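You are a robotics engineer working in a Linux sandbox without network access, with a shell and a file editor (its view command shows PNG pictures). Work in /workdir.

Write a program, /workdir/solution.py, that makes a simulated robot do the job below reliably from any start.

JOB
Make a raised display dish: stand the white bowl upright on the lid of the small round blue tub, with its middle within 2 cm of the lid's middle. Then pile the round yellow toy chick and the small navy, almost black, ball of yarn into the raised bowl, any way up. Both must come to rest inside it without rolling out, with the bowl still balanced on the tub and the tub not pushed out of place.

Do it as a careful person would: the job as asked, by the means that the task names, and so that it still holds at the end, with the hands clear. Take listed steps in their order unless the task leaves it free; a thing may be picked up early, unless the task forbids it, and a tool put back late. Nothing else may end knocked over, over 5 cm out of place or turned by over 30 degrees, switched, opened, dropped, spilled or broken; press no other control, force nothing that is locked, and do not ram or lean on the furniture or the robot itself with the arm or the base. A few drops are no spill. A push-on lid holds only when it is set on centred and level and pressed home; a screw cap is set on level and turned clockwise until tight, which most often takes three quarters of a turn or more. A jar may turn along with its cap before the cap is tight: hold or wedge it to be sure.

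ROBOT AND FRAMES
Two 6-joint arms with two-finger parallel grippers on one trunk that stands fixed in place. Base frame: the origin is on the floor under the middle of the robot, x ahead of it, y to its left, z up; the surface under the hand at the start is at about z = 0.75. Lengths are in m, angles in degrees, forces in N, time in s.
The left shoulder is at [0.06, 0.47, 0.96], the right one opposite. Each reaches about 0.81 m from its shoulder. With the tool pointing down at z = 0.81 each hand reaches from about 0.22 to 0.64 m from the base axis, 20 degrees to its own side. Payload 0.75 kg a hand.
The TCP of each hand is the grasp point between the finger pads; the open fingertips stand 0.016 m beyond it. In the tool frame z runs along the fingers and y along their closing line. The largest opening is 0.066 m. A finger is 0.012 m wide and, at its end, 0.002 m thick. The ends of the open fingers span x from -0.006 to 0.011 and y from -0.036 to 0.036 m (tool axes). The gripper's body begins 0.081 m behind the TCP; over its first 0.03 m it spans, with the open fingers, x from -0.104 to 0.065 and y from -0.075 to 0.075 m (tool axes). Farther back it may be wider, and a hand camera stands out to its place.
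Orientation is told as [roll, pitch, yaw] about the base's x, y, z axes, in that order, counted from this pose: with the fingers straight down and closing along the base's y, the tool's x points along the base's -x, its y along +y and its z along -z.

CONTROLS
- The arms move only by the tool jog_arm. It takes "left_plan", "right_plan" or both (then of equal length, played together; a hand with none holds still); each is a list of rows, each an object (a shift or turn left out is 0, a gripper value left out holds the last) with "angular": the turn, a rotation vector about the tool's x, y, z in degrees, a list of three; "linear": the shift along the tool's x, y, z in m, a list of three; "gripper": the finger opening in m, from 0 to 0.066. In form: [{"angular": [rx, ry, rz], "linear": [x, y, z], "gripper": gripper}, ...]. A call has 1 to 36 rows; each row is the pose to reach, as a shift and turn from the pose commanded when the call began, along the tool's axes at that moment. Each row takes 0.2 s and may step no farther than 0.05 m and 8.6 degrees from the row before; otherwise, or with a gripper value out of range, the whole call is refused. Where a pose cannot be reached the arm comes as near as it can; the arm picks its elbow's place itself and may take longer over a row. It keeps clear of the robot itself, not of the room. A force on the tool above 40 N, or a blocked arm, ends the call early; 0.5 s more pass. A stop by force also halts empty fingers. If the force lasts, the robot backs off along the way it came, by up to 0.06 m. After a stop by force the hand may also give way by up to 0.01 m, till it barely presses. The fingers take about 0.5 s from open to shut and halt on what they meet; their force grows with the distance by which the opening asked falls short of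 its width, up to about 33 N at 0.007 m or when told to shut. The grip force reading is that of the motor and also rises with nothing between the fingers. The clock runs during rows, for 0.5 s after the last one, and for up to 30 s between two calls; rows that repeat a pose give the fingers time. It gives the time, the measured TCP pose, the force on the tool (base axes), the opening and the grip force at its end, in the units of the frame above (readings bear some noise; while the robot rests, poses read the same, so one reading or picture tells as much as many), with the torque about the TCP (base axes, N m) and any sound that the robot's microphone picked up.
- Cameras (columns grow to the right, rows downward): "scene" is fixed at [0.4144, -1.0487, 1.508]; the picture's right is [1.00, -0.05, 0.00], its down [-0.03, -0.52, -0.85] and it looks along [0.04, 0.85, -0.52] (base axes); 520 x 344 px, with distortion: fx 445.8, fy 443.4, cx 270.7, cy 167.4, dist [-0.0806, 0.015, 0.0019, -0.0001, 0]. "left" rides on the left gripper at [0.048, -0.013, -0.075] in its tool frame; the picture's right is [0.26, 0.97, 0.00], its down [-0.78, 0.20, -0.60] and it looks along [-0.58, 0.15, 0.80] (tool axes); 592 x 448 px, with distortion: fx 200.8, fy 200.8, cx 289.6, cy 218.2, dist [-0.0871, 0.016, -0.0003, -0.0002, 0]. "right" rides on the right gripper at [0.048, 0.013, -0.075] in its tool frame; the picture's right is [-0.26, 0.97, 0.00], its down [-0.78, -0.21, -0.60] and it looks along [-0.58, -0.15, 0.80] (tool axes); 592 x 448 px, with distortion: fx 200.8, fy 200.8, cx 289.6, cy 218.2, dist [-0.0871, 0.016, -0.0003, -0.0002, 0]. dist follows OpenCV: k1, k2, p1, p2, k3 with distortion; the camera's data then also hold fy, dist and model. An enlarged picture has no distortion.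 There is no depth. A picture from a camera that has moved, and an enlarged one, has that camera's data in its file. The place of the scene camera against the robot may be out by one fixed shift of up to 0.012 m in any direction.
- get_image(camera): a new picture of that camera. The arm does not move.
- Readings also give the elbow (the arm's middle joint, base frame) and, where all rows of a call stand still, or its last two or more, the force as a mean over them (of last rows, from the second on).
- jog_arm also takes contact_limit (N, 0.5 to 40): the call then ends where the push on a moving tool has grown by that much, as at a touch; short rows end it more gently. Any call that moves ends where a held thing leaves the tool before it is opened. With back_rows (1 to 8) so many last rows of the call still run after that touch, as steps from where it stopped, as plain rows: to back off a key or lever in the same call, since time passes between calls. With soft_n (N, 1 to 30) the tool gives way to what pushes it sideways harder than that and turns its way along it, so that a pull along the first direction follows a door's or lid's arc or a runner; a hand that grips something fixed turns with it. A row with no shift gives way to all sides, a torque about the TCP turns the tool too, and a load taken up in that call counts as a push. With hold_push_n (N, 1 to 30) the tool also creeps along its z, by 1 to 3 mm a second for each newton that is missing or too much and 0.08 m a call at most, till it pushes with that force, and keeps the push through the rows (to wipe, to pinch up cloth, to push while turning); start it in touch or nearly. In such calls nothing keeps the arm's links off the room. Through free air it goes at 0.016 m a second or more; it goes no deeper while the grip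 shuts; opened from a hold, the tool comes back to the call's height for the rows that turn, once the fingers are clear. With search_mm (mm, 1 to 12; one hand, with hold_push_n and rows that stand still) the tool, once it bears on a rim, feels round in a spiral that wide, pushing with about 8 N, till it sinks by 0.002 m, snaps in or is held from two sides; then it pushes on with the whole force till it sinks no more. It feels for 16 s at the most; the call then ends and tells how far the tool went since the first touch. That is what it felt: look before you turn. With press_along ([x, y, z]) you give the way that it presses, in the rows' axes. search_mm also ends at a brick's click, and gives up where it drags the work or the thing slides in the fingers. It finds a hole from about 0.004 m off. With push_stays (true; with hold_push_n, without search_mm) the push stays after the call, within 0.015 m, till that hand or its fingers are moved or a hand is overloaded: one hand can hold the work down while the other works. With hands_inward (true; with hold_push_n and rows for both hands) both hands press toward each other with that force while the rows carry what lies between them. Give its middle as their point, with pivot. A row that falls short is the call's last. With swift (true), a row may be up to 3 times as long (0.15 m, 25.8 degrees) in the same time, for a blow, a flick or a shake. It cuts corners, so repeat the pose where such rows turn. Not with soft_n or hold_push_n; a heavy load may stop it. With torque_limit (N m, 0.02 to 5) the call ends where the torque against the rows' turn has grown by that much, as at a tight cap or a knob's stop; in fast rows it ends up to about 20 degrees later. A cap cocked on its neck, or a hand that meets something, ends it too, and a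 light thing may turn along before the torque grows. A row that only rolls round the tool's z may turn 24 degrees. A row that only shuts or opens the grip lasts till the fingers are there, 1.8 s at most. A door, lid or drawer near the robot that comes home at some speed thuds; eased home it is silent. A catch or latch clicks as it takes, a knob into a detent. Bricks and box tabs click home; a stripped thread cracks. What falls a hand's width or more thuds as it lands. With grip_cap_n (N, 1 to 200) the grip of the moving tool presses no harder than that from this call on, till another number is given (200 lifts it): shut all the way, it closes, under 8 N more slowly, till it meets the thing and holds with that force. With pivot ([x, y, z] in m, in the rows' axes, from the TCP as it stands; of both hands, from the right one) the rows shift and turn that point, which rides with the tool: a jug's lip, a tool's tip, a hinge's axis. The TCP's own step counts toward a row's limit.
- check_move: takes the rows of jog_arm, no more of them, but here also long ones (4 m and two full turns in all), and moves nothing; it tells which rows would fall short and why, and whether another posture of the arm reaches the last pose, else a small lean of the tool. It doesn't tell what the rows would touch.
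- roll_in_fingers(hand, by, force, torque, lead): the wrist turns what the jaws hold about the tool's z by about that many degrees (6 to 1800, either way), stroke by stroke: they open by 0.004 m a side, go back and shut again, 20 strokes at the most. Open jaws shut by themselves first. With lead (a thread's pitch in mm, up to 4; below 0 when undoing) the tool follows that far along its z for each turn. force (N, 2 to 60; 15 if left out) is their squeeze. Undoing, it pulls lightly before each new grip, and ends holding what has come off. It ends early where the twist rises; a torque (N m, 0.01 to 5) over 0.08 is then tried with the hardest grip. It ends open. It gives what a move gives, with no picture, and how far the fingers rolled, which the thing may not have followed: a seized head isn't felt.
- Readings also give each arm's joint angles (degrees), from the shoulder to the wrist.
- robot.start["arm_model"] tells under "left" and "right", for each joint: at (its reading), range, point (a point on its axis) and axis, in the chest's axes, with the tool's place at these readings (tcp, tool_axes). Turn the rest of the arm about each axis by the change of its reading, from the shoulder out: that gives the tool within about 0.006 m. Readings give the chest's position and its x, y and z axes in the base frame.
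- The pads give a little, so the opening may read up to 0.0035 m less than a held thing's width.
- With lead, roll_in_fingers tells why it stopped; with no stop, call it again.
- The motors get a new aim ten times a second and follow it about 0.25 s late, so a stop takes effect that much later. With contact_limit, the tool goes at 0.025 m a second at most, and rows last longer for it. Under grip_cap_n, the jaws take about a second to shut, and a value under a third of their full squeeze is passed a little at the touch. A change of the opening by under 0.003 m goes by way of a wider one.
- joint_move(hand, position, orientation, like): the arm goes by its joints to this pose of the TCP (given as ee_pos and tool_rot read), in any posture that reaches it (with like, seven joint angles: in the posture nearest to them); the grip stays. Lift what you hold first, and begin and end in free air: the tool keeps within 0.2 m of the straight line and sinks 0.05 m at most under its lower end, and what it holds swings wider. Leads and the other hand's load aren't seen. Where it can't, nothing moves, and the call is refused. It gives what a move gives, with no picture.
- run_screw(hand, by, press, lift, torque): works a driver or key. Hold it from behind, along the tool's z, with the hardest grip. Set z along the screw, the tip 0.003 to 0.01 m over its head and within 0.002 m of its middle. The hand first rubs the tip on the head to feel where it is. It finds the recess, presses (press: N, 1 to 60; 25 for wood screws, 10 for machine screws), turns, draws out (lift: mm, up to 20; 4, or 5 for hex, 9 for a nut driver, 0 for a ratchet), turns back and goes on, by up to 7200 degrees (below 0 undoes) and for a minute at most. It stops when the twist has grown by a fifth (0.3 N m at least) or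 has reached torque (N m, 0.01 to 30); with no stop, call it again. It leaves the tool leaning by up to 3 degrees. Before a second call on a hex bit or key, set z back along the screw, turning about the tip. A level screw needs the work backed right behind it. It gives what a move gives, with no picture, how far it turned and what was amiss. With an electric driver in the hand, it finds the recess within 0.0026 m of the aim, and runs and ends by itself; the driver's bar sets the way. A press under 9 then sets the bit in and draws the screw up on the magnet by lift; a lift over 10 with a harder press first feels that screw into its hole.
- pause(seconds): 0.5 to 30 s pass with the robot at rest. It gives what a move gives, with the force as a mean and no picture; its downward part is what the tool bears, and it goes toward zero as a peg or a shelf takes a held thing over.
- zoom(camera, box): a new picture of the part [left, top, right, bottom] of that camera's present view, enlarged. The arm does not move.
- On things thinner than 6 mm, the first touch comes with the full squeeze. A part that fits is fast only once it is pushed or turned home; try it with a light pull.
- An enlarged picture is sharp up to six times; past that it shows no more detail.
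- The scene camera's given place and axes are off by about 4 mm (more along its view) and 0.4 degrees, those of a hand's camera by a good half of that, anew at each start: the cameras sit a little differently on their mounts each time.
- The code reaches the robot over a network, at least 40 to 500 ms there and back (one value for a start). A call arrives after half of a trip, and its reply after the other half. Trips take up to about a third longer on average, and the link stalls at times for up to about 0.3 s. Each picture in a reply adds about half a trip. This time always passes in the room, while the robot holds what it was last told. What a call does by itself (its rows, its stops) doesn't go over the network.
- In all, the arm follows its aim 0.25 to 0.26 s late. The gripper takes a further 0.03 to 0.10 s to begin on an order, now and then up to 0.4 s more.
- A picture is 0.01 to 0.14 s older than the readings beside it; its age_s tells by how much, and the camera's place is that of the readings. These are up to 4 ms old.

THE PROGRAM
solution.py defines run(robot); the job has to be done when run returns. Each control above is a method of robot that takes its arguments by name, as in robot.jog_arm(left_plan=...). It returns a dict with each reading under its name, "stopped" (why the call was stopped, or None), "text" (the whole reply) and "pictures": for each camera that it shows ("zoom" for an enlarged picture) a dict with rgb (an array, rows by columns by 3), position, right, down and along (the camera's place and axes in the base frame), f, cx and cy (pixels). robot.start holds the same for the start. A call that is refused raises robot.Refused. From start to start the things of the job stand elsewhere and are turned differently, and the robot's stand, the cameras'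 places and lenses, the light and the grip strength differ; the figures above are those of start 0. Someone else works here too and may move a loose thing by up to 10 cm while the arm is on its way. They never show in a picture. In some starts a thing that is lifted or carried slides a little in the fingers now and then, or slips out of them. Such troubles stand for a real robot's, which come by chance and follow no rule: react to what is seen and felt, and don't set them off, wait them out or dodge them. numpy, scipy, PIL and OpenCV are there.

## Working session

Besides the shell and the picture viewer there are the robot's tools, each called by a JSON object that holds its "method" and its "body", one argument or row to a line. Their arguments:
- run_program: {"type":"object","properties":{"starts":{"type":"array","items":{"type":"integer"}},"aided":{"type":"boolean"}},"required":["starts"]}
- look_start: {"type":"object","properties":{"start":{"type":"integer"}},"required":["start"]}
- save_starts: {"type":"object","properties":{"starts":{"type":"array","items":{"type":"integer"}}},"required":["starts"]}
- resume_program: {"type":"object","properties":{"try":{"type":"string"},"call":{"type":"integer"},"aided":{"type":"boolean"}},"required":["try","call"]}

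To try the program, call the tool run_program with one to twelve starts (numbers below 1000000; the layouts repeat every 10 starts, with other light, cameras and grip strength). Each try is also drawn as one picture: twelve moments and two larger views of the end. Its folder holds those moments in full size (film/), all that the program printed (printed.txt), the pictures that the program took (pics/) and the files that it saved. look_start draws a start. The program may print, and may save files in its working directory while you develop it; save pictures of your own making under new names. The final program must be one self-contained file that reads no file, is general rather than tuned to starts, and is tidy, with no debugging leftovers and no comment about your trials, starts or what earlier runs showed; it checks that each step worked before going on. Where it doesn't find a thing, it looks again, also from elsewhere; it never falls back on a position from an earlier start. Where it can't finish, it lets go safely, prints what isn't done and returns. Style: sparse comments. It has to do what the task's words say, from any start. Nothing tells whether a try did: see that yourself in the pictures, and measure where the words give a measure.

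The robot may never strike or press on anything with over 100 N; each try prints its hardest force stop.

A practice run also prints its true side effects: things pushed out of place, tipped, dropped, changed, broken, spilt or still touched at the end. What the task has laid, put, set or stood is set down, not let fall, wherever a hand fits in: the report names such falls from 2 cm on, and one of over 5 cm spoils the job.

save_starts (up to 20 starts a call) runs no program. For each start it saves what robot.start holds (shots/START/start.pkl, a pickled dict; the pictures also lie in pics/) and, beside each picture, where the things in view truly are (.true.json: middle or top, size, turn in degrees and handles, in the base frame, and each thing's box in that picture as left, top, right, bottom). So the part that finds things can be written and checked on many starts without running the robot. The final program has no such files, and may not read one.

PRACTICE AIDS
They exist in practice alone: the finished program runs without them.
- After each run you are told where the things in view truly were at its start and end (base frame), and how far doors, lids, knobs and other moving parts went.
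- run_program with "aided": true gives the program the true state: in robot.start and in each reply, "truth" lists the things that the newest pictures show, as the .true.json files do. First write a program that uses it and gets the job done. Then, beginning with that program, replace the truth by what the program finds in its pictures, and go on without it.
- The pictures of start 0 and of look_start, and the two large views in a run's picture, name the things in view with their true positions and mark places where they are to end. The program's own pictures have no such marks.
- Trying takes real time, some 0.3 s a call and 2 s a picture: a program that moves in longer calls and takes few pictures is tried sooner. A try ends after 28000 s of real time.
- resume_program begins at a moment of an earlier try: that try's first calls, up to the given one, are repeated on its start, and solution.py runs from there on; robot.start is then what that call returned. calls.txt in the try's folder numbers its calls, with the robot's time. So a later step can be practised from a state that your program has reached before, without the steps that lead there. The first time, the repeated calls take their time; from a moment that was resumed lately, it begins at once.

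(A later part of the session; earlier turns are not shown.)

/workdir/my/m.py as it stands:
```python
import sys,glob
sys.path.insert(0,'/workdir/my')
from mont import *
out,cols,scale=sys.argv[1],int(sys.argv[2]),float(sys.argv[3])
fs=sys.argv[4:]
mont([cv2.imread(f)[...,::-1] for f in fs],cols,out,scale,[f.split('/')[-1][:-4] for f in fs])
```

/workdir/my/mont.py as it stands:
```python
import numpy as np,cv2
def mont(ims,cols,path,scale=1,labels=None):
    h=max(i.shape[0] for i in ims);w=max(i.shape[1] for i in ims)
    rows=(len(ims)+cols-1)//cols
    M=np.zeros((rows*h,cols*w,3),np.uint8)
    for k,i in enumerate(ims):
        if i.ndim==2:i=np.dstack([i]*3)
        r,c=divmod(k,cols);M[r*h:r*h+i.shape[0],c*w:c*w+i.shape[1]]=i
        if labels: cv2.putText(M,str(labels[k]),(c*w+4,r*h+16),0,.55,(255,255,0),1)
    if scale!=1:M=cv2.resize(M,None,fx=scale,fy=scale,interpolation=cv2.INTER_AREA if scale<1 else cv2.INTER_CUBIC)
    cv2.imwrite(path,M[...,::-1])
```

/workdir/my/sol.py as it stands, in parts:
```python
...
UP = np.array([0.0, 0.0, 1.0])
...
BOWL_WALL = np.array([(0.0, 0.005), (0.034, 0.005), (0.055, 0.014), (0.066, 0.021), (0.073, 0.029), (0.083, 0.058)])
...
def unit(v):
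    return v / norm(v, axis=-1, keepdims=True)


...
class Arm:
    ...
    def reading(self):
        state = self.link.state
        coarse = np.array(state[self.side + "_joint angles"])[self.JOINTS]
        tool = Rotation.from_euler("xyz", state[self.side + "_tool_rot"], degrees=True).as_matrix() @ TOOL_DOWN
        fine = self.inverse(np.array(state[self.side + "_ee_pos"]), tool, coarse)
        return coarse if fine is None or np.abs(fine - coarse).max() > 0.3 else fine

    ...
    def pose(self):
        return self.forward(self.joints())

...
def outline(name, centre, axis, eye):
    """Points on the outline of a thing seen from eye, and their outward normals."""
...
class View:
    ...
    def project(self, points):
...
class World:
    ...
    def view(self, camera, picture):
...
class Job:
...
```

{"method": "run_program", "body": {
  "starts": [6,3,0],
  "aided": true
}}

```text
start 6: the program crashed; ended at 347 s after 172 calls; force stops 0; side effects: water bowl is still touched; picture: runs/008_start6/film.png
truly, at the start (base frame, m): white bowl middle [0.498, -0.197, 0.781], turned -144.0 degrees; blue tub lid middle [0.463, 0.009, 0.814], turned -122.0 degrees; yellow toy chick middle [0.46, 0.306, 0.774], turned 140.0 degrees; navy yarn ball middle [0.32, 0.057, 0.772], turned 42.0 degrees; blue tub middle [0.463, 0.009, 0.78], turned -122.0 degrees; purple toy tulip middle [0.629, 0.001, 0.767], turned -86.0 degrees
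truly, at the end (base frame, m): white bowl middle [0.456, 0.001, 0.891], turned -67.0 degrees; blue tub lid middle [0.463, 0.009, 0.814], turned -122.0 degrees; yellow toy chick middle [0.46, 0.306, 0.774], turned 140.0 degrees; navy yarn ball middle [0.32, 0.057, 0.772], turned 42.0 degrees; blue tub middle [0.463, 0.009, 0.78], turned -122.0 degrees; purple toy tulip middle [0.629, 0.001, 0.767], turned -86.0 degrees; trolley wheel middle [0.602, 0.483, 0.765], turned to 0.0 degrees (shut 0.0, open 360.0)
truly, parts that move: trolley castor turns from 0 (shut) to 360 (open) degrees: 0 at the start, 0 to 0 on the way, 0 at the end; trolley wheel turns from 0 (shut) to 360 (open) degrees: 0 at the start, 0 to 0 on the way, 0 at the end; top white drawer unit drawer slides from 0 (shut) to 475 (open) mm: 0 at the start, 0 to 0 on the way, 0 at the end
Setback: the tub is not seen under the bowl
Setback: the right arm was stopped: stopped in row 12 (right hand): the held thing left the tool; the commanded pose is now the measured one
While clearing the hands: the bowl is not in the hand
Setback: the tub is not seen under the bowl
Setback: the tub is not seen under the bowl
Setback: the tub is not seen under the bowl
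Traceback (most recent call last):
  File "solution.py", line 1131, in run
    try:_run(robot)
        ~~~~^^^^^^^
  File "solution.py", line 1038, in run
    left = Job(robot).work()
  File "solution.py", line 1028, in work
    self.raise_bowl() if left[0] == "bowl" else self.fetch(left[0])
    ~~~~~~~~~~~~~~~^^
  File "solution.py", line 951, in raise_bowl
    moved = self.needed(world.follow(view, "tub"), "the tub is not seen under the bowl")
  File "solution.py", line 745, in needed
    raise Setback(complaint)
          ~~~~~~~^^^^^^^^^^^
  File "solution.py", line 1120, in si
    if D.sb>6:raise SystemError('too many setbacks')
              ^^^^^^^^^^^^^^^^^^^^^^^^^^^^^^^^^^^^^^
SystemError: too many setbacks

start 3: the program crashed; ended at 71 s after 33 calls; force stops 4, the hardest at 40 N; side effects: water bowl is still touched; picture: runs/008_start3/film.png
truly, at the start (base frame, m): white bowl middle [0.353, -0.207, 0.781], turned 81.0 degrees; blue tub lid middle [0.36, 0.005, 0.814], turned -12.0 degrees; yellow toy chick middle [0.507, 0.243, 0.774], turned -162.0 degrees; navy yarn ball middle [0.395, 0.156, 0.772], turned -32.0 degrees; blue tub middle [0.36, 0.005, 0.78], turned -12.0 degrees; purple toy tulip middle [0.69, -0.003, 0.767], turned -86.0 degrees
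truly, at the end (base frame, m): white bowl middle [0.337, -0.187, 0.788], turned 76.0 degrees; blue tub lid middle [0.36, 0.005, 0.814], turned -12.0 degrees; yellow toy chick middle [0.507, 0.243, 0.774], turned -162.0 degrees; navy yarn ball middle [0.395, 0.156, 0.772], turned -32.0 degrees; blue tub middle [0.36, 0.005, 0.78], turned -12.0 degrees; purple toy tulip middle [0.69, -0.003, 0.767], turned -86.0 degrees
truly, parts that move: trolley castor turns from 0 (shut) to 360 (open) degrees: 0 at the start, 0 to 0 on the way, 0 at the end; trolley wheel turns from 0 (shut) to 360 (open) degrees: 0 at the start, 0 to 0 on the way, 0 at the end
Setback: a pose is out of the right arm's reach
Setback: a pose is out of the right arm's reach
Setback: a pose is out of the left arm's reach
While clearing the hands: the left arm was stopped: stopped in row 5 (left hand): the force on the tool passed its limit at 40 N (the readings are from after the stop); the commanded pose is now the measured one
While clearing the hands: the left arm was stopped: stopped in row 3 (left hand): the force on the tool passed its limit at 40 N (the readings are from after the stop); the commanded pose is now the measured one
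While clearing the hands: the left arm was stopped: stopped in row 3 (left hand): the force on the tool passed its limit at 40 N (the readings are from after the stop); the commanded pose is now the measured one
Traceback (most recent call last):
  File "solution.py", line 1131, in run
    try:_run(robot)
        ~~~~^^^^^^^
  File "solution.py", line 1038, in run
    left = Job(robot).work()
  File "solution.py", line 1020, in work
    self.take_stock()
    ~~~~~~~~~~~~~~~^^
  File "solution.py", line 660, in take_stock
    self.park_both()
    ~~~~~~~~~~~~~~^^
  File "solution.py", line 726, in park_both
    self.park(arm)
    ~~~~~~~~~^^^^^
  File "solution.py", line 721, in park
    self.rise(arm)
    ~~~~~~~~~^^^^^
  File "solution.py", line 707, in rise
    arm.move(*self.overhead(arm, at_height(p, height), tool))
    ~~~~~~~~^^^^^^^^^^^^^^^^^^^^^^^^^^^^^^^^^^^^^^^^^^^^^^^^^
  File "solution.py", line 1071, in move
    try:_move(self,p,tool,*a,**k)
        ~~~~~^^^^^^^^^^^^^^^^^^^^
  File "solution.py", line 224, in move
    self.play(aims + [aim, aim])
    ~~~~~~~~~^^^^^^^^^^^^^^^^^^^
  File "solution.py", line 246, in play
    self.jog(rows)
    ~~~~~~~~^^^^^^
  File "solution.py", line 252, in jog
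    raise Setback(f"the {self.side} arm was stopped: {stopped}")
          ~~~~~~~^^^^^^^^^^^^^^^^^^^^^^^^^^^^^^^^^^^^^^^^^^^^^^^
  File "solution.py", line 1120, in si
    if D.sb>6:raise SystemError('too many setbacks')
              ^^^^^^^^^^^^^^^^^^^^^^^^^^^^^^^^^^^^^^
SystemError: too many setbacks

start 0: the program crashed; ended at 389 s after 215 calls; force stops 0; side effects: water bowl is still touched; picture: runs/008_start0/film.png
truly, at the start (base frame, m): white bowl middle [0.53, -0.232, 0.781], turned 18.0 degrees; blue tub lid middle [0.557, 0.015, 0.814], turned -146.0 degrees; yellow toy chick middle [0.579, 0.126, 0.774], turned -124.0 degrees; navy yarn ball middle [0.441, 0.164, 0.772], turned -75.0 degrees; blue tub middle [0.557, 0.015, 0.78], turned -146.0 degrees; purple toy tulip middle [0.69, -0.108, 0.767], turned -86.0 degrees
truly, at the end (base frame, m): white bowl middle [0.54, 0.004, 0.893], turned 56.0 degrees; blue tub lid middle [0.557, 0.015, 0.814], turned -146.0 degrees; yellow toy chick middle [0.579, 0.126, 0.774], turned -124.0 degrees; navy yarn ball middle [0.441, 0.164, 0.772], turned -75.0 degrees; blue tub middle [0.557, 0.015, 0.78], turned -146.0 degrees; purple toy tulip middle [0.69, -0.108, 0.767], turned -86.0 degrees; trolley wheel middle [0.602, 0.483, 0.765], turned to 0.0 degrees (shut 0.0, open 360.0)
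truly, parts that move: trolley castor turns from 0 (shut) to 360 (open) degrees: 0 at the start, 0 to 0 on the way, 0 at the end; trolley wheel turns from 0 (shut) to 360 (open) degrees: 0 at the start, 0 to 0 on the way, 0 at the end
Setback: the tub is not seen under the bowl
Setback: the tub is not seen under the bowl
Setback: the tub is not seen under the bowl
Setback: the tub is not seen under the bowl
Setback: the tub is not seen under the bowl
Setback: the tub is not seen under the bowl
Traceback (most recent call last):
  File "solution.py", line 1131, in run
    try:_run(robot)
        ~~~~^^^^^^^
  File "solution.py", line 1038, in run
    left = Job(robot).work()
  File "solution.py", line 1028, in work
    self.raise_bowl() if left[0] == "bowl" else self.fetch(left[0])
    ~~~~~~~~~~~~~~~^^
  File "solution.py", line 951, in raise_bowl
    moved = self.needed(world.follow(view, "tub"), "the tub is not seen under the bowl")
  File "solution.py", line 745, in needed
    raise Setback(complaint)
          ~~~~~~~^^^^^^^^^^^
  File "solution.py", line 1120, in si
    if D.sb>6:raise SystemError('too many setbacks')
              ^^^^^^^^^^^^^^^^^^^^^^^^^^^^^^^^^^^^^^
SystemError: too many setbacks
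```

```bash
cd /workdir && sed -n 1,110p runs/008_start6/trace.txt | cut -c1-170; echo; grep -v '^      [tcb]' runs/008_start3/trace.txt | cut -c1-170
```

```text
0 LOOK  scene
      tub ok 1.00 1.00 inn [0 0 0] -> [456 8 818]  TRUE err [-7 -1 0] tilt 0
      bowl ok 0.73 1.00 inn [0 0 0] -> [493 -196 810] [0.0 0.0] TRUE err [-5 1 -0] tilt 0
      chick ok 1.00 1.00 inn [0 0 0] -> [452 308 780]  TRUE err [-8 2 0] tilt 0
      ball ok 1.00 1.00 inn [0 0 -0] -> [313 54 772]  TRUE err [-7 -3 -0] tilt 45
0 LOOK  left
      ball ok 1.00 1.00 inn [4 -9 -4] -> [314 50 773]  TRUE err [-6 -7 0] tilt 45
0 LOOK  right
      bowl ok 0.86 1.00 inn [9 1 -8] -> [494 -199 810] [-3.2 -1.0] TRUE err [-4 -2 -0] tilt 0
      ball ok 1.00 1.00 inn [10 3 -2] -> [316 49 773]  TRUE err [-4 -8 0] tilt 45
1 MOVE peer/travel l 6.8 [438 187 959] err [1 -1 -1] lean 51 F [-13.4 3.2 -0.1] w 0.066
2 MOVE peer/travel l 8.4 [437 187 934] err [-0 -0 1] lean 50 F [1.6 1.3 5.8] w 0.066
3 LOOK raise_bowl/peer left
      tub ok 0.92 1.00 inn [16 -2 -1] -> [461 8 818]  TRUE err [-2 -1 -0] tilt 0
      bowl ok 0.85 1.00 inn [17 -4 5] -> [498 -196 810] [-0.1 0.9] TRUE err [-0 1 -0] tilt 0
      ball ok 0.97 0.91 inn [13 10 2] -> [317 56 772]  TRUE err [-3 -1 -0] tilt 45
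4 MOVE pick/travel r 15.0 [387 -197 961] err [0 -0 1] lean 19 F [9.1 11.9 1.1] w 0.0663
5 MOVE pick/travel r 17.0 [387 -197 889] err [-1 -0 -1] lean 19 F [0.3 2.5 6.3] w 0.0663
6 LOOK close_in/watch right
      tub ok 0.99 1.00 inn [7 8 -3] -> [460 9 818]  TRUE err [-3 0 0] tilt 0
      ball ok 0.91 0.75 inn [2 -1 1] -> [318 56 772]  TRUE err [-2 -1 -0] tilt 45
      bowl ok 0.86 0.85 inn [1 -0 -2] -> [497 -194 810] [-1.4 -1.3] TRUE err [-1 3 -0] tilt 0
7 MOVE pick/close_in r 19.6 [402 -197 848] err [-0 -1 0] lean 19 F [-9.4 -7.8 3.3] w 0.0663
8 LOOK close_in/watch right
      tub ok 1.00 1.00 inn [5 8 -2] -> [460 10 818]  TRUE err [-3 1 0] tilt 0
      bowl REJ 0.74 0.59 inn [81 1 3] -> [498 -194 810] [0.9 0.7] TRUE err [-85 6 -0] tilt 0
      bowl ok 0.74 0.59 inn [81 1 3] -> [583 -191 810] [0.9 0.7] TRUE err [-0 9 -0] tilt 0
9 MOVE pick/withdraw r 22.1 [391 -196 879] err [0 0 -1] lean 19 F [7.4 7.1 -6.0] w 0.0663
10 MOVE travel/rise r 24.2 [389 -196 962] err [-2 0 2] lean 19 F [0.3 -1.0 -8.5] w 0.0663
11 MOVE pick/travel r 26.6 [485 -241 959] err [0 0 -1] lean 19 F [-14.1 -5.6 -3.4] w 0.0663
12 MOVE pick/travel r 28.5 [485 -242 889] err [0 -0 -2] lean 19 F [1.9 2.1 5.0] w 0.0663
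13 LOOK close_in/watch right
      tub ok 1.00 1.00 inn [-4 12 -5] -> [460 10 818]  TRUE err [-3 1 0] tilt 0
      ball ok 1.00 1.00 inn [-7 1 -2] -> [318 56 772]  TRUE err [-2 -1 -1] tilt 45
      bowl ok 0.89 0.86 inn [-3 -4 -2] -> [582 -194 810] [-0.8 -1.3] TRUE err [-1 6 -0] tilt 0
14 MOVE pick/close_in r 31.2 [498 -236 849] err [1 1 1] lean 19 F [-11.3 -5.2 2.9] w 0.0663
15 LOOK close_in/watch right
      tub ok 0.88 1.00 inn [-0 11 -2] -> [460 10 818]  TRUE err [-3 1 0] tilt 0
      bowl ok 0.85 0.82 inn [1 1 1] -> [583 -194 810] [-0.5 0.6] TRUE err [-0 6 -0] tilt 0
16 MOVE pick/close_in r 34.2 [514 -227 796] err [0 1 0] lean 19 F [-10.8 -5.2 4.5] w 0.0663
17 LOOK close_in/watch right
      tub ok 1.00 1.00 inn [-1 12 -1] -> [461 11 818]  TRUE err [-2 2 0] tilt 0
      bowl ok 0.68 0.67 inn [0 0 -0] -> [583 -193 810] [-0.6 -0.4] TRUE err [0 7 -0] tilt 0
18 GRIP r 37.5 [516 -228 796] (0.0,) w 0.0036 33.3 F [-9.4 -5.4 4.4]
19 MOVE raise_bowl r 39.1 [513 -229 800] err [-3 -1 -11] lean 18 F [3.8 3.1 -12.1] w 0.0036
20 MOVE raise_bowl r 41.9 [511 -231 907] err [-2 -2 -2] lean 19 F [1.1 0.0 -11.6] w 0.0036
21 LOOK raise_bowl/measure_hold right
      HOLD bowl 0.73 [0 -82 18] [-0.8 -19.0] tilt [0.4 1.1] at [585 -193 916] TRUE err [8 8 -3] tilt 2
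22 MOVE raise_bowl r 46.6 [408 -52 910] err [1 0 -2] lean 19 F [-11.2 -14.7 -3.8] w 0.0036
23 LOOK raise_bowl left
  SETBACK the tub is not seen under the bowl
24 MOVE free_hands/set_on_table r 48.5 [407 -53 910] err [-1 -1 -3] lean 19 F [13.5 15.6 -4.8] w 0.0036
25 MOVE free_hands/set_on_table r 52.6 [507 -233 911] err [-2 -1 -2] lean 19 F [16.7 9.5 -4.3] w 0.0036
26 MOVE set_on_table/lower_bowl r 56.4 [510 -230 819] err [0 2 1] lean 19 F [2.8 1.6 3.4] w 0.0036
27 LOOK lower_bowl/measure_hold right
      HOLD bowl 0.70 [0 -81 29] [-0.7 -19.8] tilt [0.8 0.4] at [585 -190 818] TRUE err [6 8 -2] tilt 1
28 MOVE set_on_table/lower_bowl r 59.1 [506 -232 809] err [-1 1 1] lean 20 F [2.8 2.5 3.8] w 0.0036
29 GRIP r 61.7 [506 -233 808] (0.036,) w 0.0352 0.1 F [-3.3 -1.6 0.6]
30 MOVE let_go/withdraw r 64.3 [484 -243 884] err [1 2 6] lean 21 F [13.7 8.3 -4.4] w 0.0352
31 LOOK lower_bowl/let_go right
      LET GO bowl true shift [-2 -2 -1] tilt 1 0 to tub [111 -211 -8] tub [463 9 818]
32 MOVE free_hands/withdraw r 66.8 [472 -249 922] err [0 1 2] lean 21 F [11.7 7.2 -3.5] w 0.0352
33 MOVE park/rise l 68.5 [429 183 962] err [0 -1 2] lean 49 F [-0.7 -1.3 -8.7] w 0.066
34 MOVE park_both/park l 72.3 [152 201 1001] err [2 1 1] lean 1 F [-4.0 9.8 -5.6] w 0.066
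35 MOVE park/rise r 74.0 [474 -250 962] err [2 -0 2] lean 21 F [0.1 0.7 -9.0] w 0.0352
36 MOVE park_both/park r 77.6 [150 -202 1003] err [0 -2 3] lean 1 F [4.8 10.5 0.4] w 0.0352
37 LOOK take_stock scene
      bowl ok 0.83 1.00 inn [-8 -9 0] -> [575 -200 810] [-0.0 -0.0] TRUE err [1 2 -1] tilt 0
      tub ok 1.00 1.00 inn [0 0 -0] -> [461 11 819]  TRUE err [-2 2 1] tilt 0
      bowl ok 0.83 1.00 inn [-1 -1 0] -> [575 -200 810] [-0.0 -0.0] TRUE err [1 2 -1] tilt 0
      chick ok 1.00 1.00 inn [-0 -1 0] -> [457 312 780]  TRUE err [-3 6 0] tilt 0
      ball ok 1.00 1.00 inn [-1 -0 1] -> [319 57 772]  TRUE err [-1 -0 -1] tilt 45
38 MOVE peer/travel l 83.2 [438 192 959] err [-0 -2 -1] lean 50 F [-12.1 2.5 0.0] w 0.066
39 MOVE peer/travel l 84.8 [437 195 931] err [-2 1 -2] lean 50 F [2.8 -1.0 4.9] w 0.066
40 LOOK raise_bowl/peer left
      bowl ok 0.87 1.00 inn [6 -12 -4] -> [576 -200 810] [0.5 1.0] TRUE err [2 2 -1] tilt 0
      ball ok 1.00 1.00 inn [1 3 1] -> [319 57 772]  TRUE err [-1 0 -1] tilt 45
41 MOVE pick/travel r 89.6 [476 -250 961] err [-1 -0 1] lean 19 F [-12.4 -4.9 -1.7] w 0.0352
42 MOVE pick/travel r 91.6 [478 -251 891] err [0 -2 1] lean 19 F [2.6 1.9 5.1] w 0.0352
43 GRIP r 93.9 [478 -251 890] (0.066,) w 0.066 0.1 F [-2.0 -0.3 -1.1]
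44 LOOK close_in/watch right
      tub ok 0.99 1.00 inn [-2 14 -6] -> [462 11 819]  TRUE err [-1 2 1] tilt 0
      ball ok 1.00 1.00 inn [-2 1 -2] -> [319 57 772]  TRUE err [-1 0 -1] tilt 45
      bowl ok 0.88 0.85 inn [-2 6 0] -> [575 -198 810] [-0.6 0.7] TRUE err [1 4 -1] tilt 0
45 MOVE pick/close_in r 96.5 [491 -241 847] err [1 -1 -0] lean 19 F [-11.3 -6.8 2.5] w 0.066
46 LOOK close_in/watch right
      tub ok 0.88 1.00 inn [0 8 -2] -> [462 12 819]  TRUE err [-1 3 1] tilt 0
      bowl ok 0.84 0.81 inn [-1 -1 -1] -> [575 -199 810] [-0.9 -1.5] TRUE err [1 3 -1] tilt 0
47 MOVE pick/close_in r 99.5 [506 -233 795] err [0 -0 -1] lean 19 F [-10.7 -6.8 4.9] w 0.066
48 LOOK close_in/watch right
      tub ok 1.00 1.00 inn [0 10 -1] -> [462 12 819]  TRUE err [-1 3 1] tilt 0
      bowl ok 0.69 0.64 inn [0 2 1] -> [576 -198 810] [-0.5 -0.2] TRUE err [2 4 -1] tilt 0
49 GRIP r 102.8 [508 -231 795] (0.0,) w 0.0037 33.0 F [-5.5 -2.9 4.6]
50 MOVE raise_bowl r 104.5 [505 -233 799] err [-4 -1 -11] lean 18 F [6.2 3.7 -11.5] w 0.0037
51 MOVE raise_bowl r 107.3 [503 -234 902] err [-2 -1 -6] lean 18 F [1.5 1.0 -11.0] w 0.0037
52 LOOK raise_bowl/measure_hold right
      HOLD bowl 0.70 [4 -83 17] [-0.0 -18.7] tilt [0.9 0.4] at [579 -198 911] TRUE err [11 5 -3] tilt 2
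53 MOVE raise_bowl r 109.3 [503 -234 913] err [0 -0 1] lean 19 F [5.9 3.1 -8.4] w 0.0037
  !! 54 stopped in row 12 (right hand): the held thing left the tool; the commanded pose is now the measured one ['stopped in row 12 (right hand): the held thing left the
  SETBACK the right arm was stopped: stopped in row 12 (right hand): the held thing left the tool; the commanded pose is now the measured one
54 MOVE raise_bowl r 112.4 [434 -96 911] err [28 -46 -2] lean 19 F [9.0 11.3 0.9] w 0.0002
  SETBACK the bowl is not in the hand
55 MOVE free_hands/withdraw r 113.8 [435 -97 932] err [3 2 12] lean 21 F [9.0 9.3 -4.5] w 0.0002
56 MOVE park/rise l 115.4 [437 196 963] err [0 -2 3] lean 51 F [0.0 -0.6 -9.5] w 0.066
57 MOVE park_both/park l 119.3 [153 201 1004] err [3 1 4] lean 2 F [-2.1 10.6 -5.6] w 0.066
58 MOVE park/rise r 121.0 [434 -98 964] err [-1 -1 4] lean 21 F [2.6 3.3 -6.5] w 0.0002
59 MOVE park_both/park r 125.5 [154 -202 1002] err [4 -2 2] lean 2 F [5.6 11.0 1.2] w 0.0002
60 LOOK take_stock scene
      bowl REJ 0.79 1.00 inn [-109 48 0] -> [576 -198 810] [0.0 0.0] TRUE err [110 -41 -1] tilt 0
      bowl ok 0.79 1.00 inn [0 0 0] -> [467 -150 810] [0.0 0.0] TRUE err [1 7 -0] tilt 0

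0 LOOK  scene
0 LOOK  left
0 LOOK  right
1 MOVE peer/travel l 7.5 [317 182 964] err [0 1 4] lean 51 F [12.9 -5.7 -2.9] w 0.0658
2 MOVE peer/travel l 9.1 [317 180 935] err [0 -1 2] lean 51 F [1.9 0.0 6.7] w 0.0658
3 LOOK raise_bowl/peer left
  SETBACK a pose is out of the right arm's reach
3 MOVE pick/travel r 9.1 [372 -185 1011] err [-1 127 51] lean 2 F [-1.5 -0.6 -1.2] w 0.0662
4 MOVE park/rise l 11.1 [316 179 960] err [-1 0 -0] lean 51 F [-0.6 0.0 -8.8] w 0.0658
5 MOVE park_both/park l 15.9 [150 199 1001] err [0 -1 1] lean 1 F [1.0 1.2 -9.1] w 0.0658
6 MOVE park_both/park r 19.9 [149 -200 1002] err [-1 -0 2] lean 0 F [6.3 14.4 3.8] w 0.0662
7 LOOK take_stock scene
8 MOVE peer/travel l 25.9 [315 185 960] err [-0 1 0] lean 50 F [-0.2 -0.8 5.6] w 0.0658
9 MOVE peer/travel l 27.5 [318 186 933] err [2 2 -0] lean 50 F [1.9 -0.9 6.1] w 0.0658
10 LOOK raise_bowl/peer left
  SETBACK a pose is out of the right arm's reach
10 MOVE pick/travel r 27.5 [148 -201 1002] err [-224 110 42] lean 0 F [3.3 8.6 1.3] w 0.0662
11 MOVE park/rise l 29.5 [317 185 960] err [-1 -1 -0] lean 50 F [-0.9 -1.3 -9.4] w 0.0658
12 MOVE park_both/park l 34.2 [152 199 1001] err [2 -1 1] lean 1 F [1.7 0.5 -9.2] w 0.0658
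13 LOOK take_stock scene
14 MOVE peer/travel r 40.4 [316 -174 961] err [-1 0 1] lean 50 F [-0.2 -0.9 6.2] w 0.0662
15 MOVE peer/travel r 41.9 [317 -174 933] err [0 -0 0] lean 50 F [-0.6 -1.9 4.5] w 0.0662
16 LOOK raise_bowl/peer right
17 MOVE pick/travel l 47.9 [302 -105 956] err [-3 -0 -4] lean 19 F [-14.4 30.6 -7.7] w 0.0658
18 MOVE pick/travel l 49.9 [305 -106 887] err [-0 -1 -3] lean 19 F [-0.7 1.5 4.4] w 0.0658
19 LOOK close_in/watch left
20 MOVE pick/close_in l 52.4 [313 -121 852] err [2 -2 4] lean 20 F [-9.4 19.9 1.9] w 0.0658
21 MOVE pick/close_in l 53.7 [312 -118 844] err [1 0 -4] lean 19 F [0.8 -3.3 -0.8] w 0.0658
22 MOVE pick/close_in l 55.1 [312 -117 848] err [1 1 0] lean 19 F [-7.4 19.3 -3.5] w 0.0658
23 LOOK close_in/watch left
24 MOVE pick/close_in l 57.8 [318 -135 795] err [1 -1 -1] lean 19 F [-13.4 33.0 1.7] w 0.0658
25 LOOK close_in/watch left
26 GRIP l 60.3 [320 -136 796] (0.0,) w 0.0033 32.6 F [-8.7 22.5 1.3]
27 MOVE raise_bowl l 61.9 [317 -132 798] err [-2 4 -13] lean 18 F [-3.9 8.4 -6.2] w 0.0033
28 MOVE raise_bowl l 64.6 [317 -131 905] err [-1 1 -4] lean 18 F [-2.1 7.1 -0.6] w 0.0036
29 LOOK raise_bowl/measure_hold left
      HOLD bowl 0.68 [1 89 31] [-2.0 16.2] tilt [-2.5 1.1] at [355 -218 905] TRUE err [11 -16 -12] tilt 3
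  SETBACK a pose is out of the left arm's reach
29 MOVE raise_bowl l 64.6 [317 -131 905] err [-0 0 -22] lean 18 F [-2.1 7.1 -0.6] w 0.0036
  !! 30 stopped in row 5 (left hand): the force on the tool passed its limit at 40 N (the readings are from after the stop); the commanded pose is now the measured one ['
  SETBACK the left arm was stopped: stopped in row 5 (left hand): the force on the tool passed its limit at 40 N (the readings are from after the stop); the commanded pos
30 MOVE set_on_table/lower_bowl l 66.8 [316 -125 855] err [4 -7 22] lean 15 F [-11.0 27.7 -2.6] w 0.0035
  !! 31 stopped in row 3 (left hand): the force on the tool passed its limit at 40 N (the readings are from after the stop); the commanded pose is now the measured one ['
  SETBACK the left arm was stopped: stopped in row 3 (left hand): the force on the tool passed its limit at 40 N (the readings are from after the stop); the commanded pos
31 MOVE set_on_table/lower_bowl l 68.1 [313 -122 823] err [0 -3 -10] lean 14 F [-5.4 13.7 -1.6] w 0.0038
  !! 32 stopped in row 3 (left hand): the force on the tool passed its limit at 40 N (the readings are from after the stop); the commanded pose is now the measured one ['
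  SETBACK the left arm was stopped: stopped in row 3 (left hand): the force on the tool passed its limit at 40 N (the readings are from after the stop); the commanded pos
32 MOVE set_on_table/lower_bowl l 69.3 [311 -117 812] err [-1 1 -20] lean 14 F [-12.8 32.7 -1.4] w 0.0035
  !! 33 stopped in row 3 (left hand): the force on the tool passed its limit at 40 N (the readings are from after the stop); the commanded pose is now the measured one ['
  SETBACK the left arm was stopped: stopped in row 3 (left hand): the force on the tool passed its limit at 40 N (the readings are from after the stop); the commanded pos
33 MOVE park/rise l 70.6 [311 -116 813] err [-1 1 -147] lean 14 F [-14.6 33.8 -1.4] w 0.0035
END {'tub': '[358 5 818]', 'chick': '[503 242 780]', 'ball': '[393 155 772]', 'bowl': '[350 -204 810]'} [0.1 0.2 -0.3 -0.9 1.9 -1.3] [0.1 -0.1 -0.3 0.2 2.2 -3.3] [3 2 -1]
```

```bash
cd /workdir; R=runs/008_start6; Q=runs/008_start0; ls $Q/*left.jpg; grep -E "HOLD|LET GO|GRIP|!!" $Q/trace.txt | cut -c1-150;  grep -E "HOLD|LET GO|GRIP|!!" $R/trace.txt | cut -c1-150; python3 my/m.py my/v1.png 3 1.0 $R/dbg_003_left.jpg $R/dbg_023_left.jpg $R/dbg_040_left.jpg $R/dbg_021_right.jpg $(ls $Q/*left.jpg | sed -n 2,3p)
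```

```text
runs/008_start0/dbg_000_left.jpg
runs/008_start0/dbg_006_left.jpg
runs/008_start0/dbg_020_left.jpg
runs/008_start0/dbg_036_left.jpg
runs/008_start0/dbg_039_left.jpg
runs/008_start0/dbg_054_left.jpg
runs/008_start0/dbg_073_left.jpg
runs/008_start0/dbg_087_left.jpg
runs/008_start0/dbg_104_left.jpg
runs/008_start0/dbg_119_left.jpg
runs/008_start0/dbg_135_left.jpg
runs/008_start0/dbg_138_left.jpg
runs/008_start0/dbg_152_left.jpg
runs/008_start0/dbg_169_left.jpg
runs/008_start0/dbg_183_left.jpg
runs/008_start0/dbg_200_left.jpg
runs/008_start0/dbg_215_left.jpg
14 GRIP r 28.4 [452 -226 795] (0.0,) w 0.0042 33.3 F [-9.7 -7.5 2.8]
      HOLD bowl 0.55 [13 -90 25] [1.8 -13.9] tilt [-4.9 -1.3] at [538 -247 910] TRUE err [14 -5 -10] tilt 1
      HOLD bowl 0.53 [12 -89 25] [1.5 -13.9] tilt [0.2 0.4] at [527 -235 825] TRUE err [16 -5 -12] tilt 5
26 GRIP r 51.2 [436 -215 813] (0.036,) w 0.0362 0.0 F [0.2 2.1 1.8]
      LET GO bowl true shift [3 0 -12] tilt 4 0 to tub [-41 -243 -8] tub [557 15 818]
42 GRIP r 83.2 [407 -221 892] (0.066,) w 0.066 0.0 F [-1.9 -0.7 -0.1]
48 GRIP r 90.1 [440 -223 795] (0.0,) w 0.0034 33.7 F [-4.5 -3.3 2.9]
      HOLD bowl 0.57 [12 -92 29] [-2.5 -14.3] tilt [-3.7 3.2] at [531 -243 907] TRUE err [21 -8 -10] tilt 2
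      HOLD bowl 0.54 [7 -84 20] [0.5 -18.7] tilt [3.9 -3.3] at [507 -223 840] TRUE err [12 -5 -6] tilt 6
      HOLD bowl 0.54 [6 -82 17] [0.2 -19.4] tilt [0.9 -0.2] at [511 -226 829] TRUE err [7 -2 -3] tilt 1
62 GRIP r 114.5 [433 -220 798] (0.036,) w 0.036 0.0 F [0.2 -1.6 -1.4]
      LET GO bowl true shift [0 0 -2] tilt 1 0 to tub [-48 -241 -8] tub [557 15 818]
76 GRIP r 142.5 [400 -222 891] (0.066,) w 0.0662 0.0 F [1.4 3.7 1.7]
82 GRIP r 149.9 [433 -221 796] (0.0,) w 0.0035 33.2 F [-6.8 -5.9 3.9]
      HOLD bowl 0.52 [5 -79 17] [-7.9 -16.3] tilt [-1.0 8.4] at [507 -233 915] TRUE err [4 -2 -2] tilt 2
      HOLD bowl 0.53 [1 -72 19] [-1.7 -14.9] tilt [-1.9 -6.0] at [504 -223 825] TRUE err [-0 -1 -6] tilt 8
93 GRIP r 172.7 [435 -224 810] (0.036,) w 0.0356 0.1 F [-1.4 -1.0 1.1]
      LET GO bowl true shift [-3 1 -7] tilt 5 0 to tub [-50 -241 -8] tub [557 15 818]
107 GRIP r 199.8 [399 -221 891] (0.066,) w 0.0656 0.0 F [1.7 1.7 0.7]
113 GRIP r 207.0 [433 -222 795] (0.0,) w 0.0033 32.7 F [-7.8 -6.2 2.3]
      HOLD bowl 0.57 [9 -86 23] [-3.8 -16.4] tilt [-2.0 4.1] at [518 -237 912] TRUE err [15 -4 -6] tilt 1
      HOLD bowl 0.53 [7 -83 17] [0.2 -19.5] tilt [2.8 -4.4] at [504 -226 836] TRUE err [10 -5 -3] tilt 5
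125 GRIP r 230.7 [424 -220 798] (0.036,) w 0.0355 0.1 F [1.1 2.1 0.9]
      LET GO bowl true shift [1 -1 -3] tilt 0 0 to tub [-56 -242 -8] tub [557 15 818]
141 GRIP r 262.2 [395 -220 892] (0.066,) w 0.0661 0.0 F [-2.0 0.1 0.2]
147 GRIP r 268.6 [429 -222 796] (0.0,) w 0.0036 32.7 F [-9.9 -7.1 2.4]
      HOLD bowl 0.53 [6 -82 17] [-5.2 -17.9] tilt [-0.3 5.0] at [507 -234 917] TRUE err [10 -3 -2] tilt 1
      HOLD bowl 0.55 [4 -83 17] [-0.5 -19.6] tilt [1.4 -4.6] at [505 -226 829] TRUE err [10 -5 -2] tilt 5
158 GRIP r 290.3 [421 -221 798] (0.036,) w 0.0355 0.1 F [-1.2 -0.3 0.8]
      LET GO bowl true shift [0 1 -2] tilt 1 0 to tub [-62 -239 -8] tub [557 15 818]
172 GRIP r 317.6 [390 -224 892] (0.066,) w 0.0656 0.1 F [-6.1 -5.6 -2.0]
178 GRIP r 324.2 [422 -220 793] (0.0,) w 0.0035 33.6 F [-9.1 -8.0 2.2]
      HOLD bowl 0.52 [7 -84 17] [-5.2 -17.4] tilt [-0.8 5.3] at [503 -233 914] TRUE err [13 -4 -3] tilt 1
      HOLD bowl 0.55 [5 -85 17] [-0.3 -18.9] tilt [1.2 -5.0] at [498 -225 829] TRUE err [13 -4 -3] tilt 6
189 GRIP r 344.8 [414 -218 798] (0.036,) w 0.0363 0.1 F [-5.5 -5.4 3.4]
      LET GO bowl true shift [-1 0 -2] tilt 1 0 to tub [-72 -237 -8] tub [557 15 818]
203 GRIP r 372.6 [382 -217 891] (0.066,) w 0.0662 0.0 F [0.7 0.9 0.3]
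210 GRIP r 380.8 [413 -219 794] (0.0,) w 0.0035 33.2 F [-10.3 -10.3 2.4]
      HOLD bowl 0.57 [7 -88 22] [-5.8 -15.4] tilt [-2.9 5.8] at [498 -233 913] TRUE err [18 -5 -6] tilt 2
18 GRIP r 37.5 [516 -228 796] (0.0,) w 0.0036 33.3 F [-9.4 -5.4 4.4]
      HOLD bowl 0.73 [0 -82 18] [-0.8 -19.0] tilt [0.4 1.1] at [585 -193 916] TRUE err [8 8 -3] tilt 2
      HOLD bowl 0.70 [0 -81 29] [-0.7 -19.8] tilt [0.8 0.4] at [585 -190 818] TRUE err [6 8 -2] tilt 1
29 GRIP r 61.7 [506 -233 808] (0.036,) w 0.0352 0.1 F [-3.3 -1.6 0.6]
      LET GO bowl true shift [-2 -2 -1] tilt 1 0 to tub [111 -211 -8] tub [463 9 818]
43 GRIP r 93.9 [478 -251 890] (0.066,) w 0.066 0.1 F [-2.0 -0.3 -1.1]
49 GRIP r 102.8 [508 -231 795] (0.0,) w 0.0037 33.0 F [-5.5 -2.9 4.6]
      HOLD bowl 0.70 [4 -83 17] [-0.0 -18.7] tilt [0.9 0.4] at [579 -198 911] TRUE err [11 5 -3] tilt 2
  !! 54 stopped in row 12 (right hand): the held thing left the tool; the commanded pose is now the measured one ['stopped in row 12 (right hand): the
66 GRIP r 140.6 [361 -163 893] (0.066,) w 0.0659 0.0 F [-0.3 -0.6 -0.9]
72 GRIP r 149.5 [393 -159 797] (0.0,) w 0.0036 33.2 F [-5.3 -5.1 5.8]
      HOLD bowl 0.71 [0 -81 17] [-0.9 -19.3] tilt [1.1 0.9] at [472 -155 916] TRUE err [10 5 -2] tilt 2
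      HOLD bowl 0.70 [-1 -77 25] [-1.3 -20.9] tilt [1.5 0.6] at [467 -152 820] TRUE err [5 6 1] tilt 1
83 GRIP r 172.7 [389 -163 807] (0.036,) w 0.0354 0.0 F [0.2 1.3 0.8]
      LET GO bowl true shift [1 0 0] tilt 1 0 to tub [2 -166 -8] tub [463 9 818]
97 GRIP r 202.5 [362 -163 893] (0.066,) w 0.066 0.0 F [0.7 -3.0 -0.8]
104 GRIP r 212.1 [392 -160 796] (0.0,) w 0.0037 33.2 F [6.7 8.3 0.7]
      HOLD bowl 0.74 [2 -79 22] [0.2 -19.7] tilt [1.8 -0.1] at [470 -158 910] TRUE err [10 5 -1] tilt 2
      HOLD bowl 0.70 [1 -76 24] [0.2 -21.1] tilt [1.2 -0.2] at [467 -150 827] TRUE err [5 7 2] tilt 0
116 GRIP r 236.7 [389 -160 807] (0.036,) w 0.0365 0.0 F [1.5 2.6 0.4]
      LET GO bowl true shift [1 0 -1] tilt 1 0 to tub [2 -166 -8] tub [463 9 818]
130 GRIP r 266.4 [362 -163 893] (0.066,) w 0.066 0.1 F [0.9 -1.2 -0.1]
136 GRIP r 275.0 [395 -158 797] (0.0,) w 0.0033 33.2 F [-8.6 -7.5 2.5]
      HOLD bowl 0.66 [4 -81 17] [-0.7 -19.1] tilt [1.0 0.7] at [472 -160 917] TRUE err [11 4 -1] tilt 2
      HOLD bowl 0.64 [2 -78 14] [-0.6 -20.6] tilt [1.5 0.1] at [466 -151 831] TRUE err [7 6 0] tilt 1
147 GRIP r 299.5 [393 -159 796] (0.036,) w 0.0366 0.0 F [-4.8 -5.9 -1.2]
      LET GO bowl true shift [0 0 0] tilt 1 0 to tub [1 -164 -8] tub [463 9 818]
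161 GRIP r 329.5 [361 -163 892] (0.066,) w 0.0659 0.0 F [0.6 -0.9 -0.3]
167 GRIP r 337.8 [393 -155 796] (0.0,) w 0.0035 32.6 F [-5.3 -5.8 3.7]
      HOLD bowl 0.59 [8 -83 19] [0.1 -18.4] tilt [-0.2 0.2] at [474 -158 916] TRUE err [14 4 -3] tilt 1
```

View /workdir/my/v1.png

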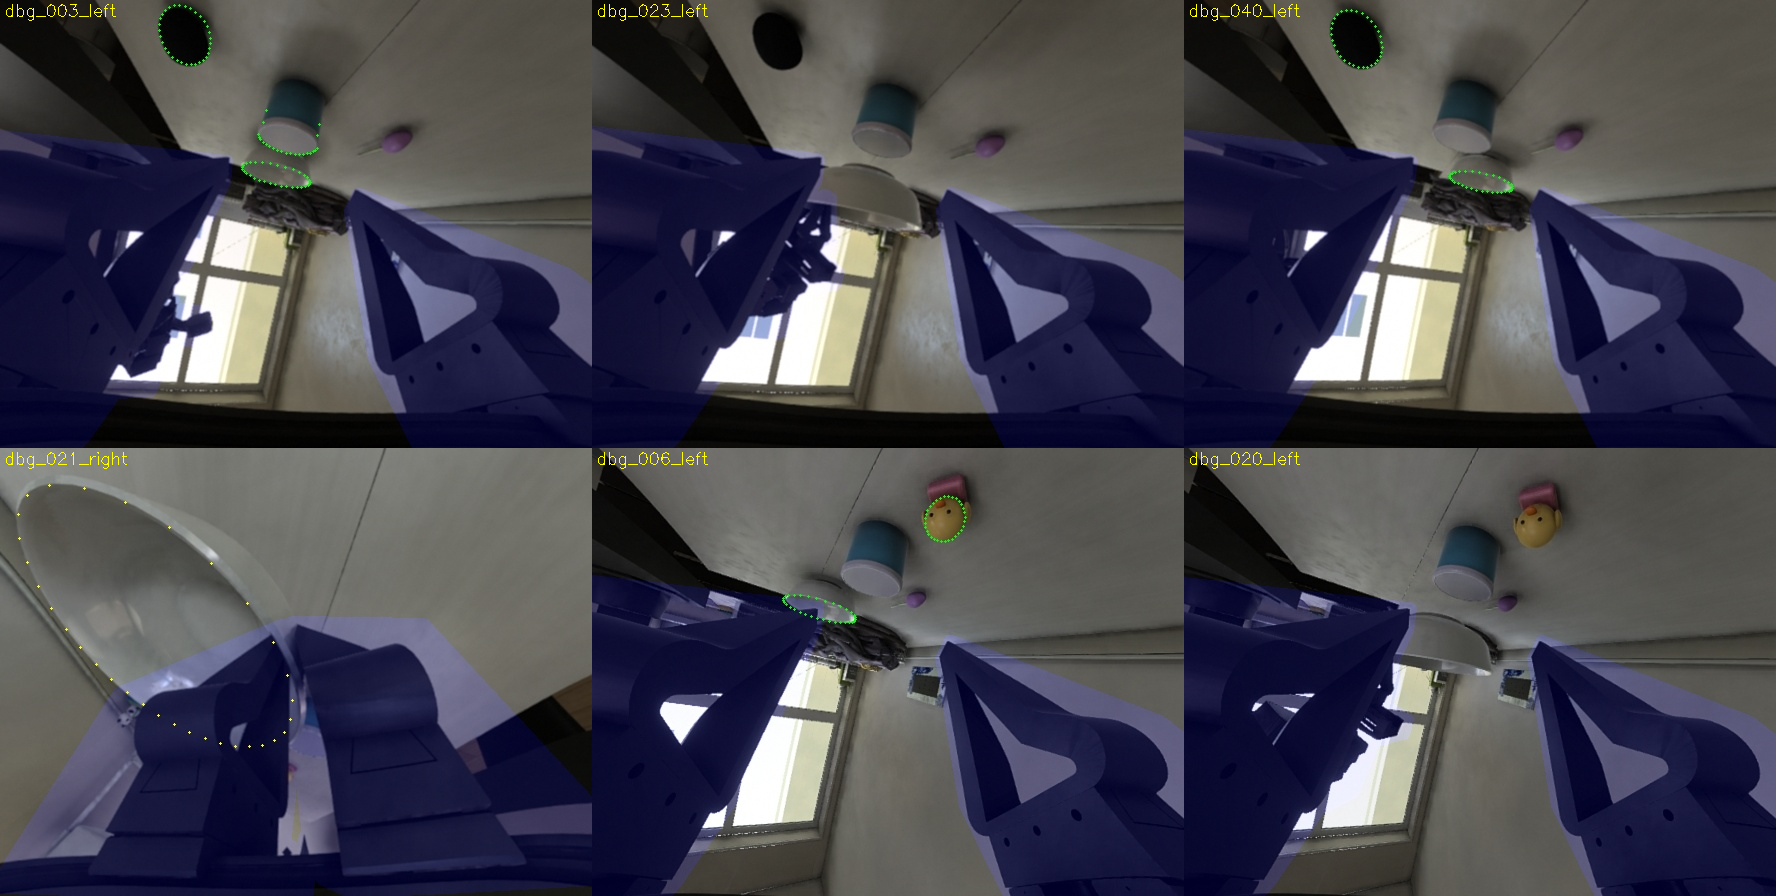

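```bash
cd /workdir && cat > my/lib.py <<'E'
import pickle,json,sys,glob,time
sys.path.insert(0,'/workdir/my')
from sol import *
from mont import mont
np.set_printoptions(precision=1,suppress=True,linewidth=200)
OFF={'bowl':.0293,'tub':.038,'chick':.006,'ball':0.0005}
def load(run):
    L=pickle.load(open(f'/workdir/runs/{run}/log.pkl','rb'))
    class R:
        start=L[0]['res']
        class Refused(Exception):pass
    return L,Job(R)
def at(L,j,n):
    e=L[n];j.link.state=e['state'];w=j.world
    k=max(i for i in range(n+1) if 'world' in L[i])
    w.mean,w.cov,w.known=L[k]['world']['mean'].copy(),L[k]['world']['cov'].copy(),set(L[k]['world']['known'])
    for s,a in j.arms.items():a.offset=w[s][:6];w.last_joints[s]=a.reading()
    P=e['res'].get('pictures') or {}
    if len(P)==1:
        (c,pic),=P.items();c=e['kw']['camera']
        return w.view(c,pic),pic['rgb']
def true(L,n,name):
    t=[v for k,v in L[n]['truth'].items() if k.endswith(name)][0]
    return np.array(t['centre'])+OFF[name]*UP,t.get('tilt')
def big(rgb,k=2,g=1.5):
    return cv2.resize(np.clip(rgb*g,0,255).astype(np.uint8),None,fx=k,fy=k,interpolation=cv2.INTER_CUBIC)
def dots(im,v,pts,col,k=2,r=1):
    for q in v.project(pts):cv2.circle(im,((q+.5)*k-.5).round().astype(int).tolist(),r,col,-1)
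E
python3 - <<'E'
import sys;sys.path.insert(0,'/workdir/my')
from lib import *
ims=[]
for run,n in (('008_start6',23),('008_start0',20)):
    L,j=load(run);v,rgb=at(L,j,n);c=true(L,n,'bowl')[0]
    im=big(rgb,6,1.6)
    side=unit(np.cross(c-v.eye,UP))
    for s in (1,-1):dots(im,v,np.array([c+s*r*side+(z-.06)*UP for r,z in BOWL_WALL]),(255,0,0),6,2)
    u=(v.project(c-.04*UP)*6).astype(int);ims.append(im[u[1]-330:u[1]+330,u[0]-440:u[0]+440])
L,j=load('008_start0')
hs=[i for i,e in enumerate(L) if 'hold' in e]
for n in hs[0],hs[5]:
    v,rgb=at(L,j,n);p,T=j.arms['right'].pose();_,c,a=L[n]['hold']
    im=big(rgb,2,1.5);dots(im,v,outline('bowl',p+T@c,T@a,v.eye)[0],(255,0,0));ims.append(im[:660,:880])
mont(ims,2,'/workdir/my/v1.png',1.0,list('abcd'))
E
```

```text
(no output)
```

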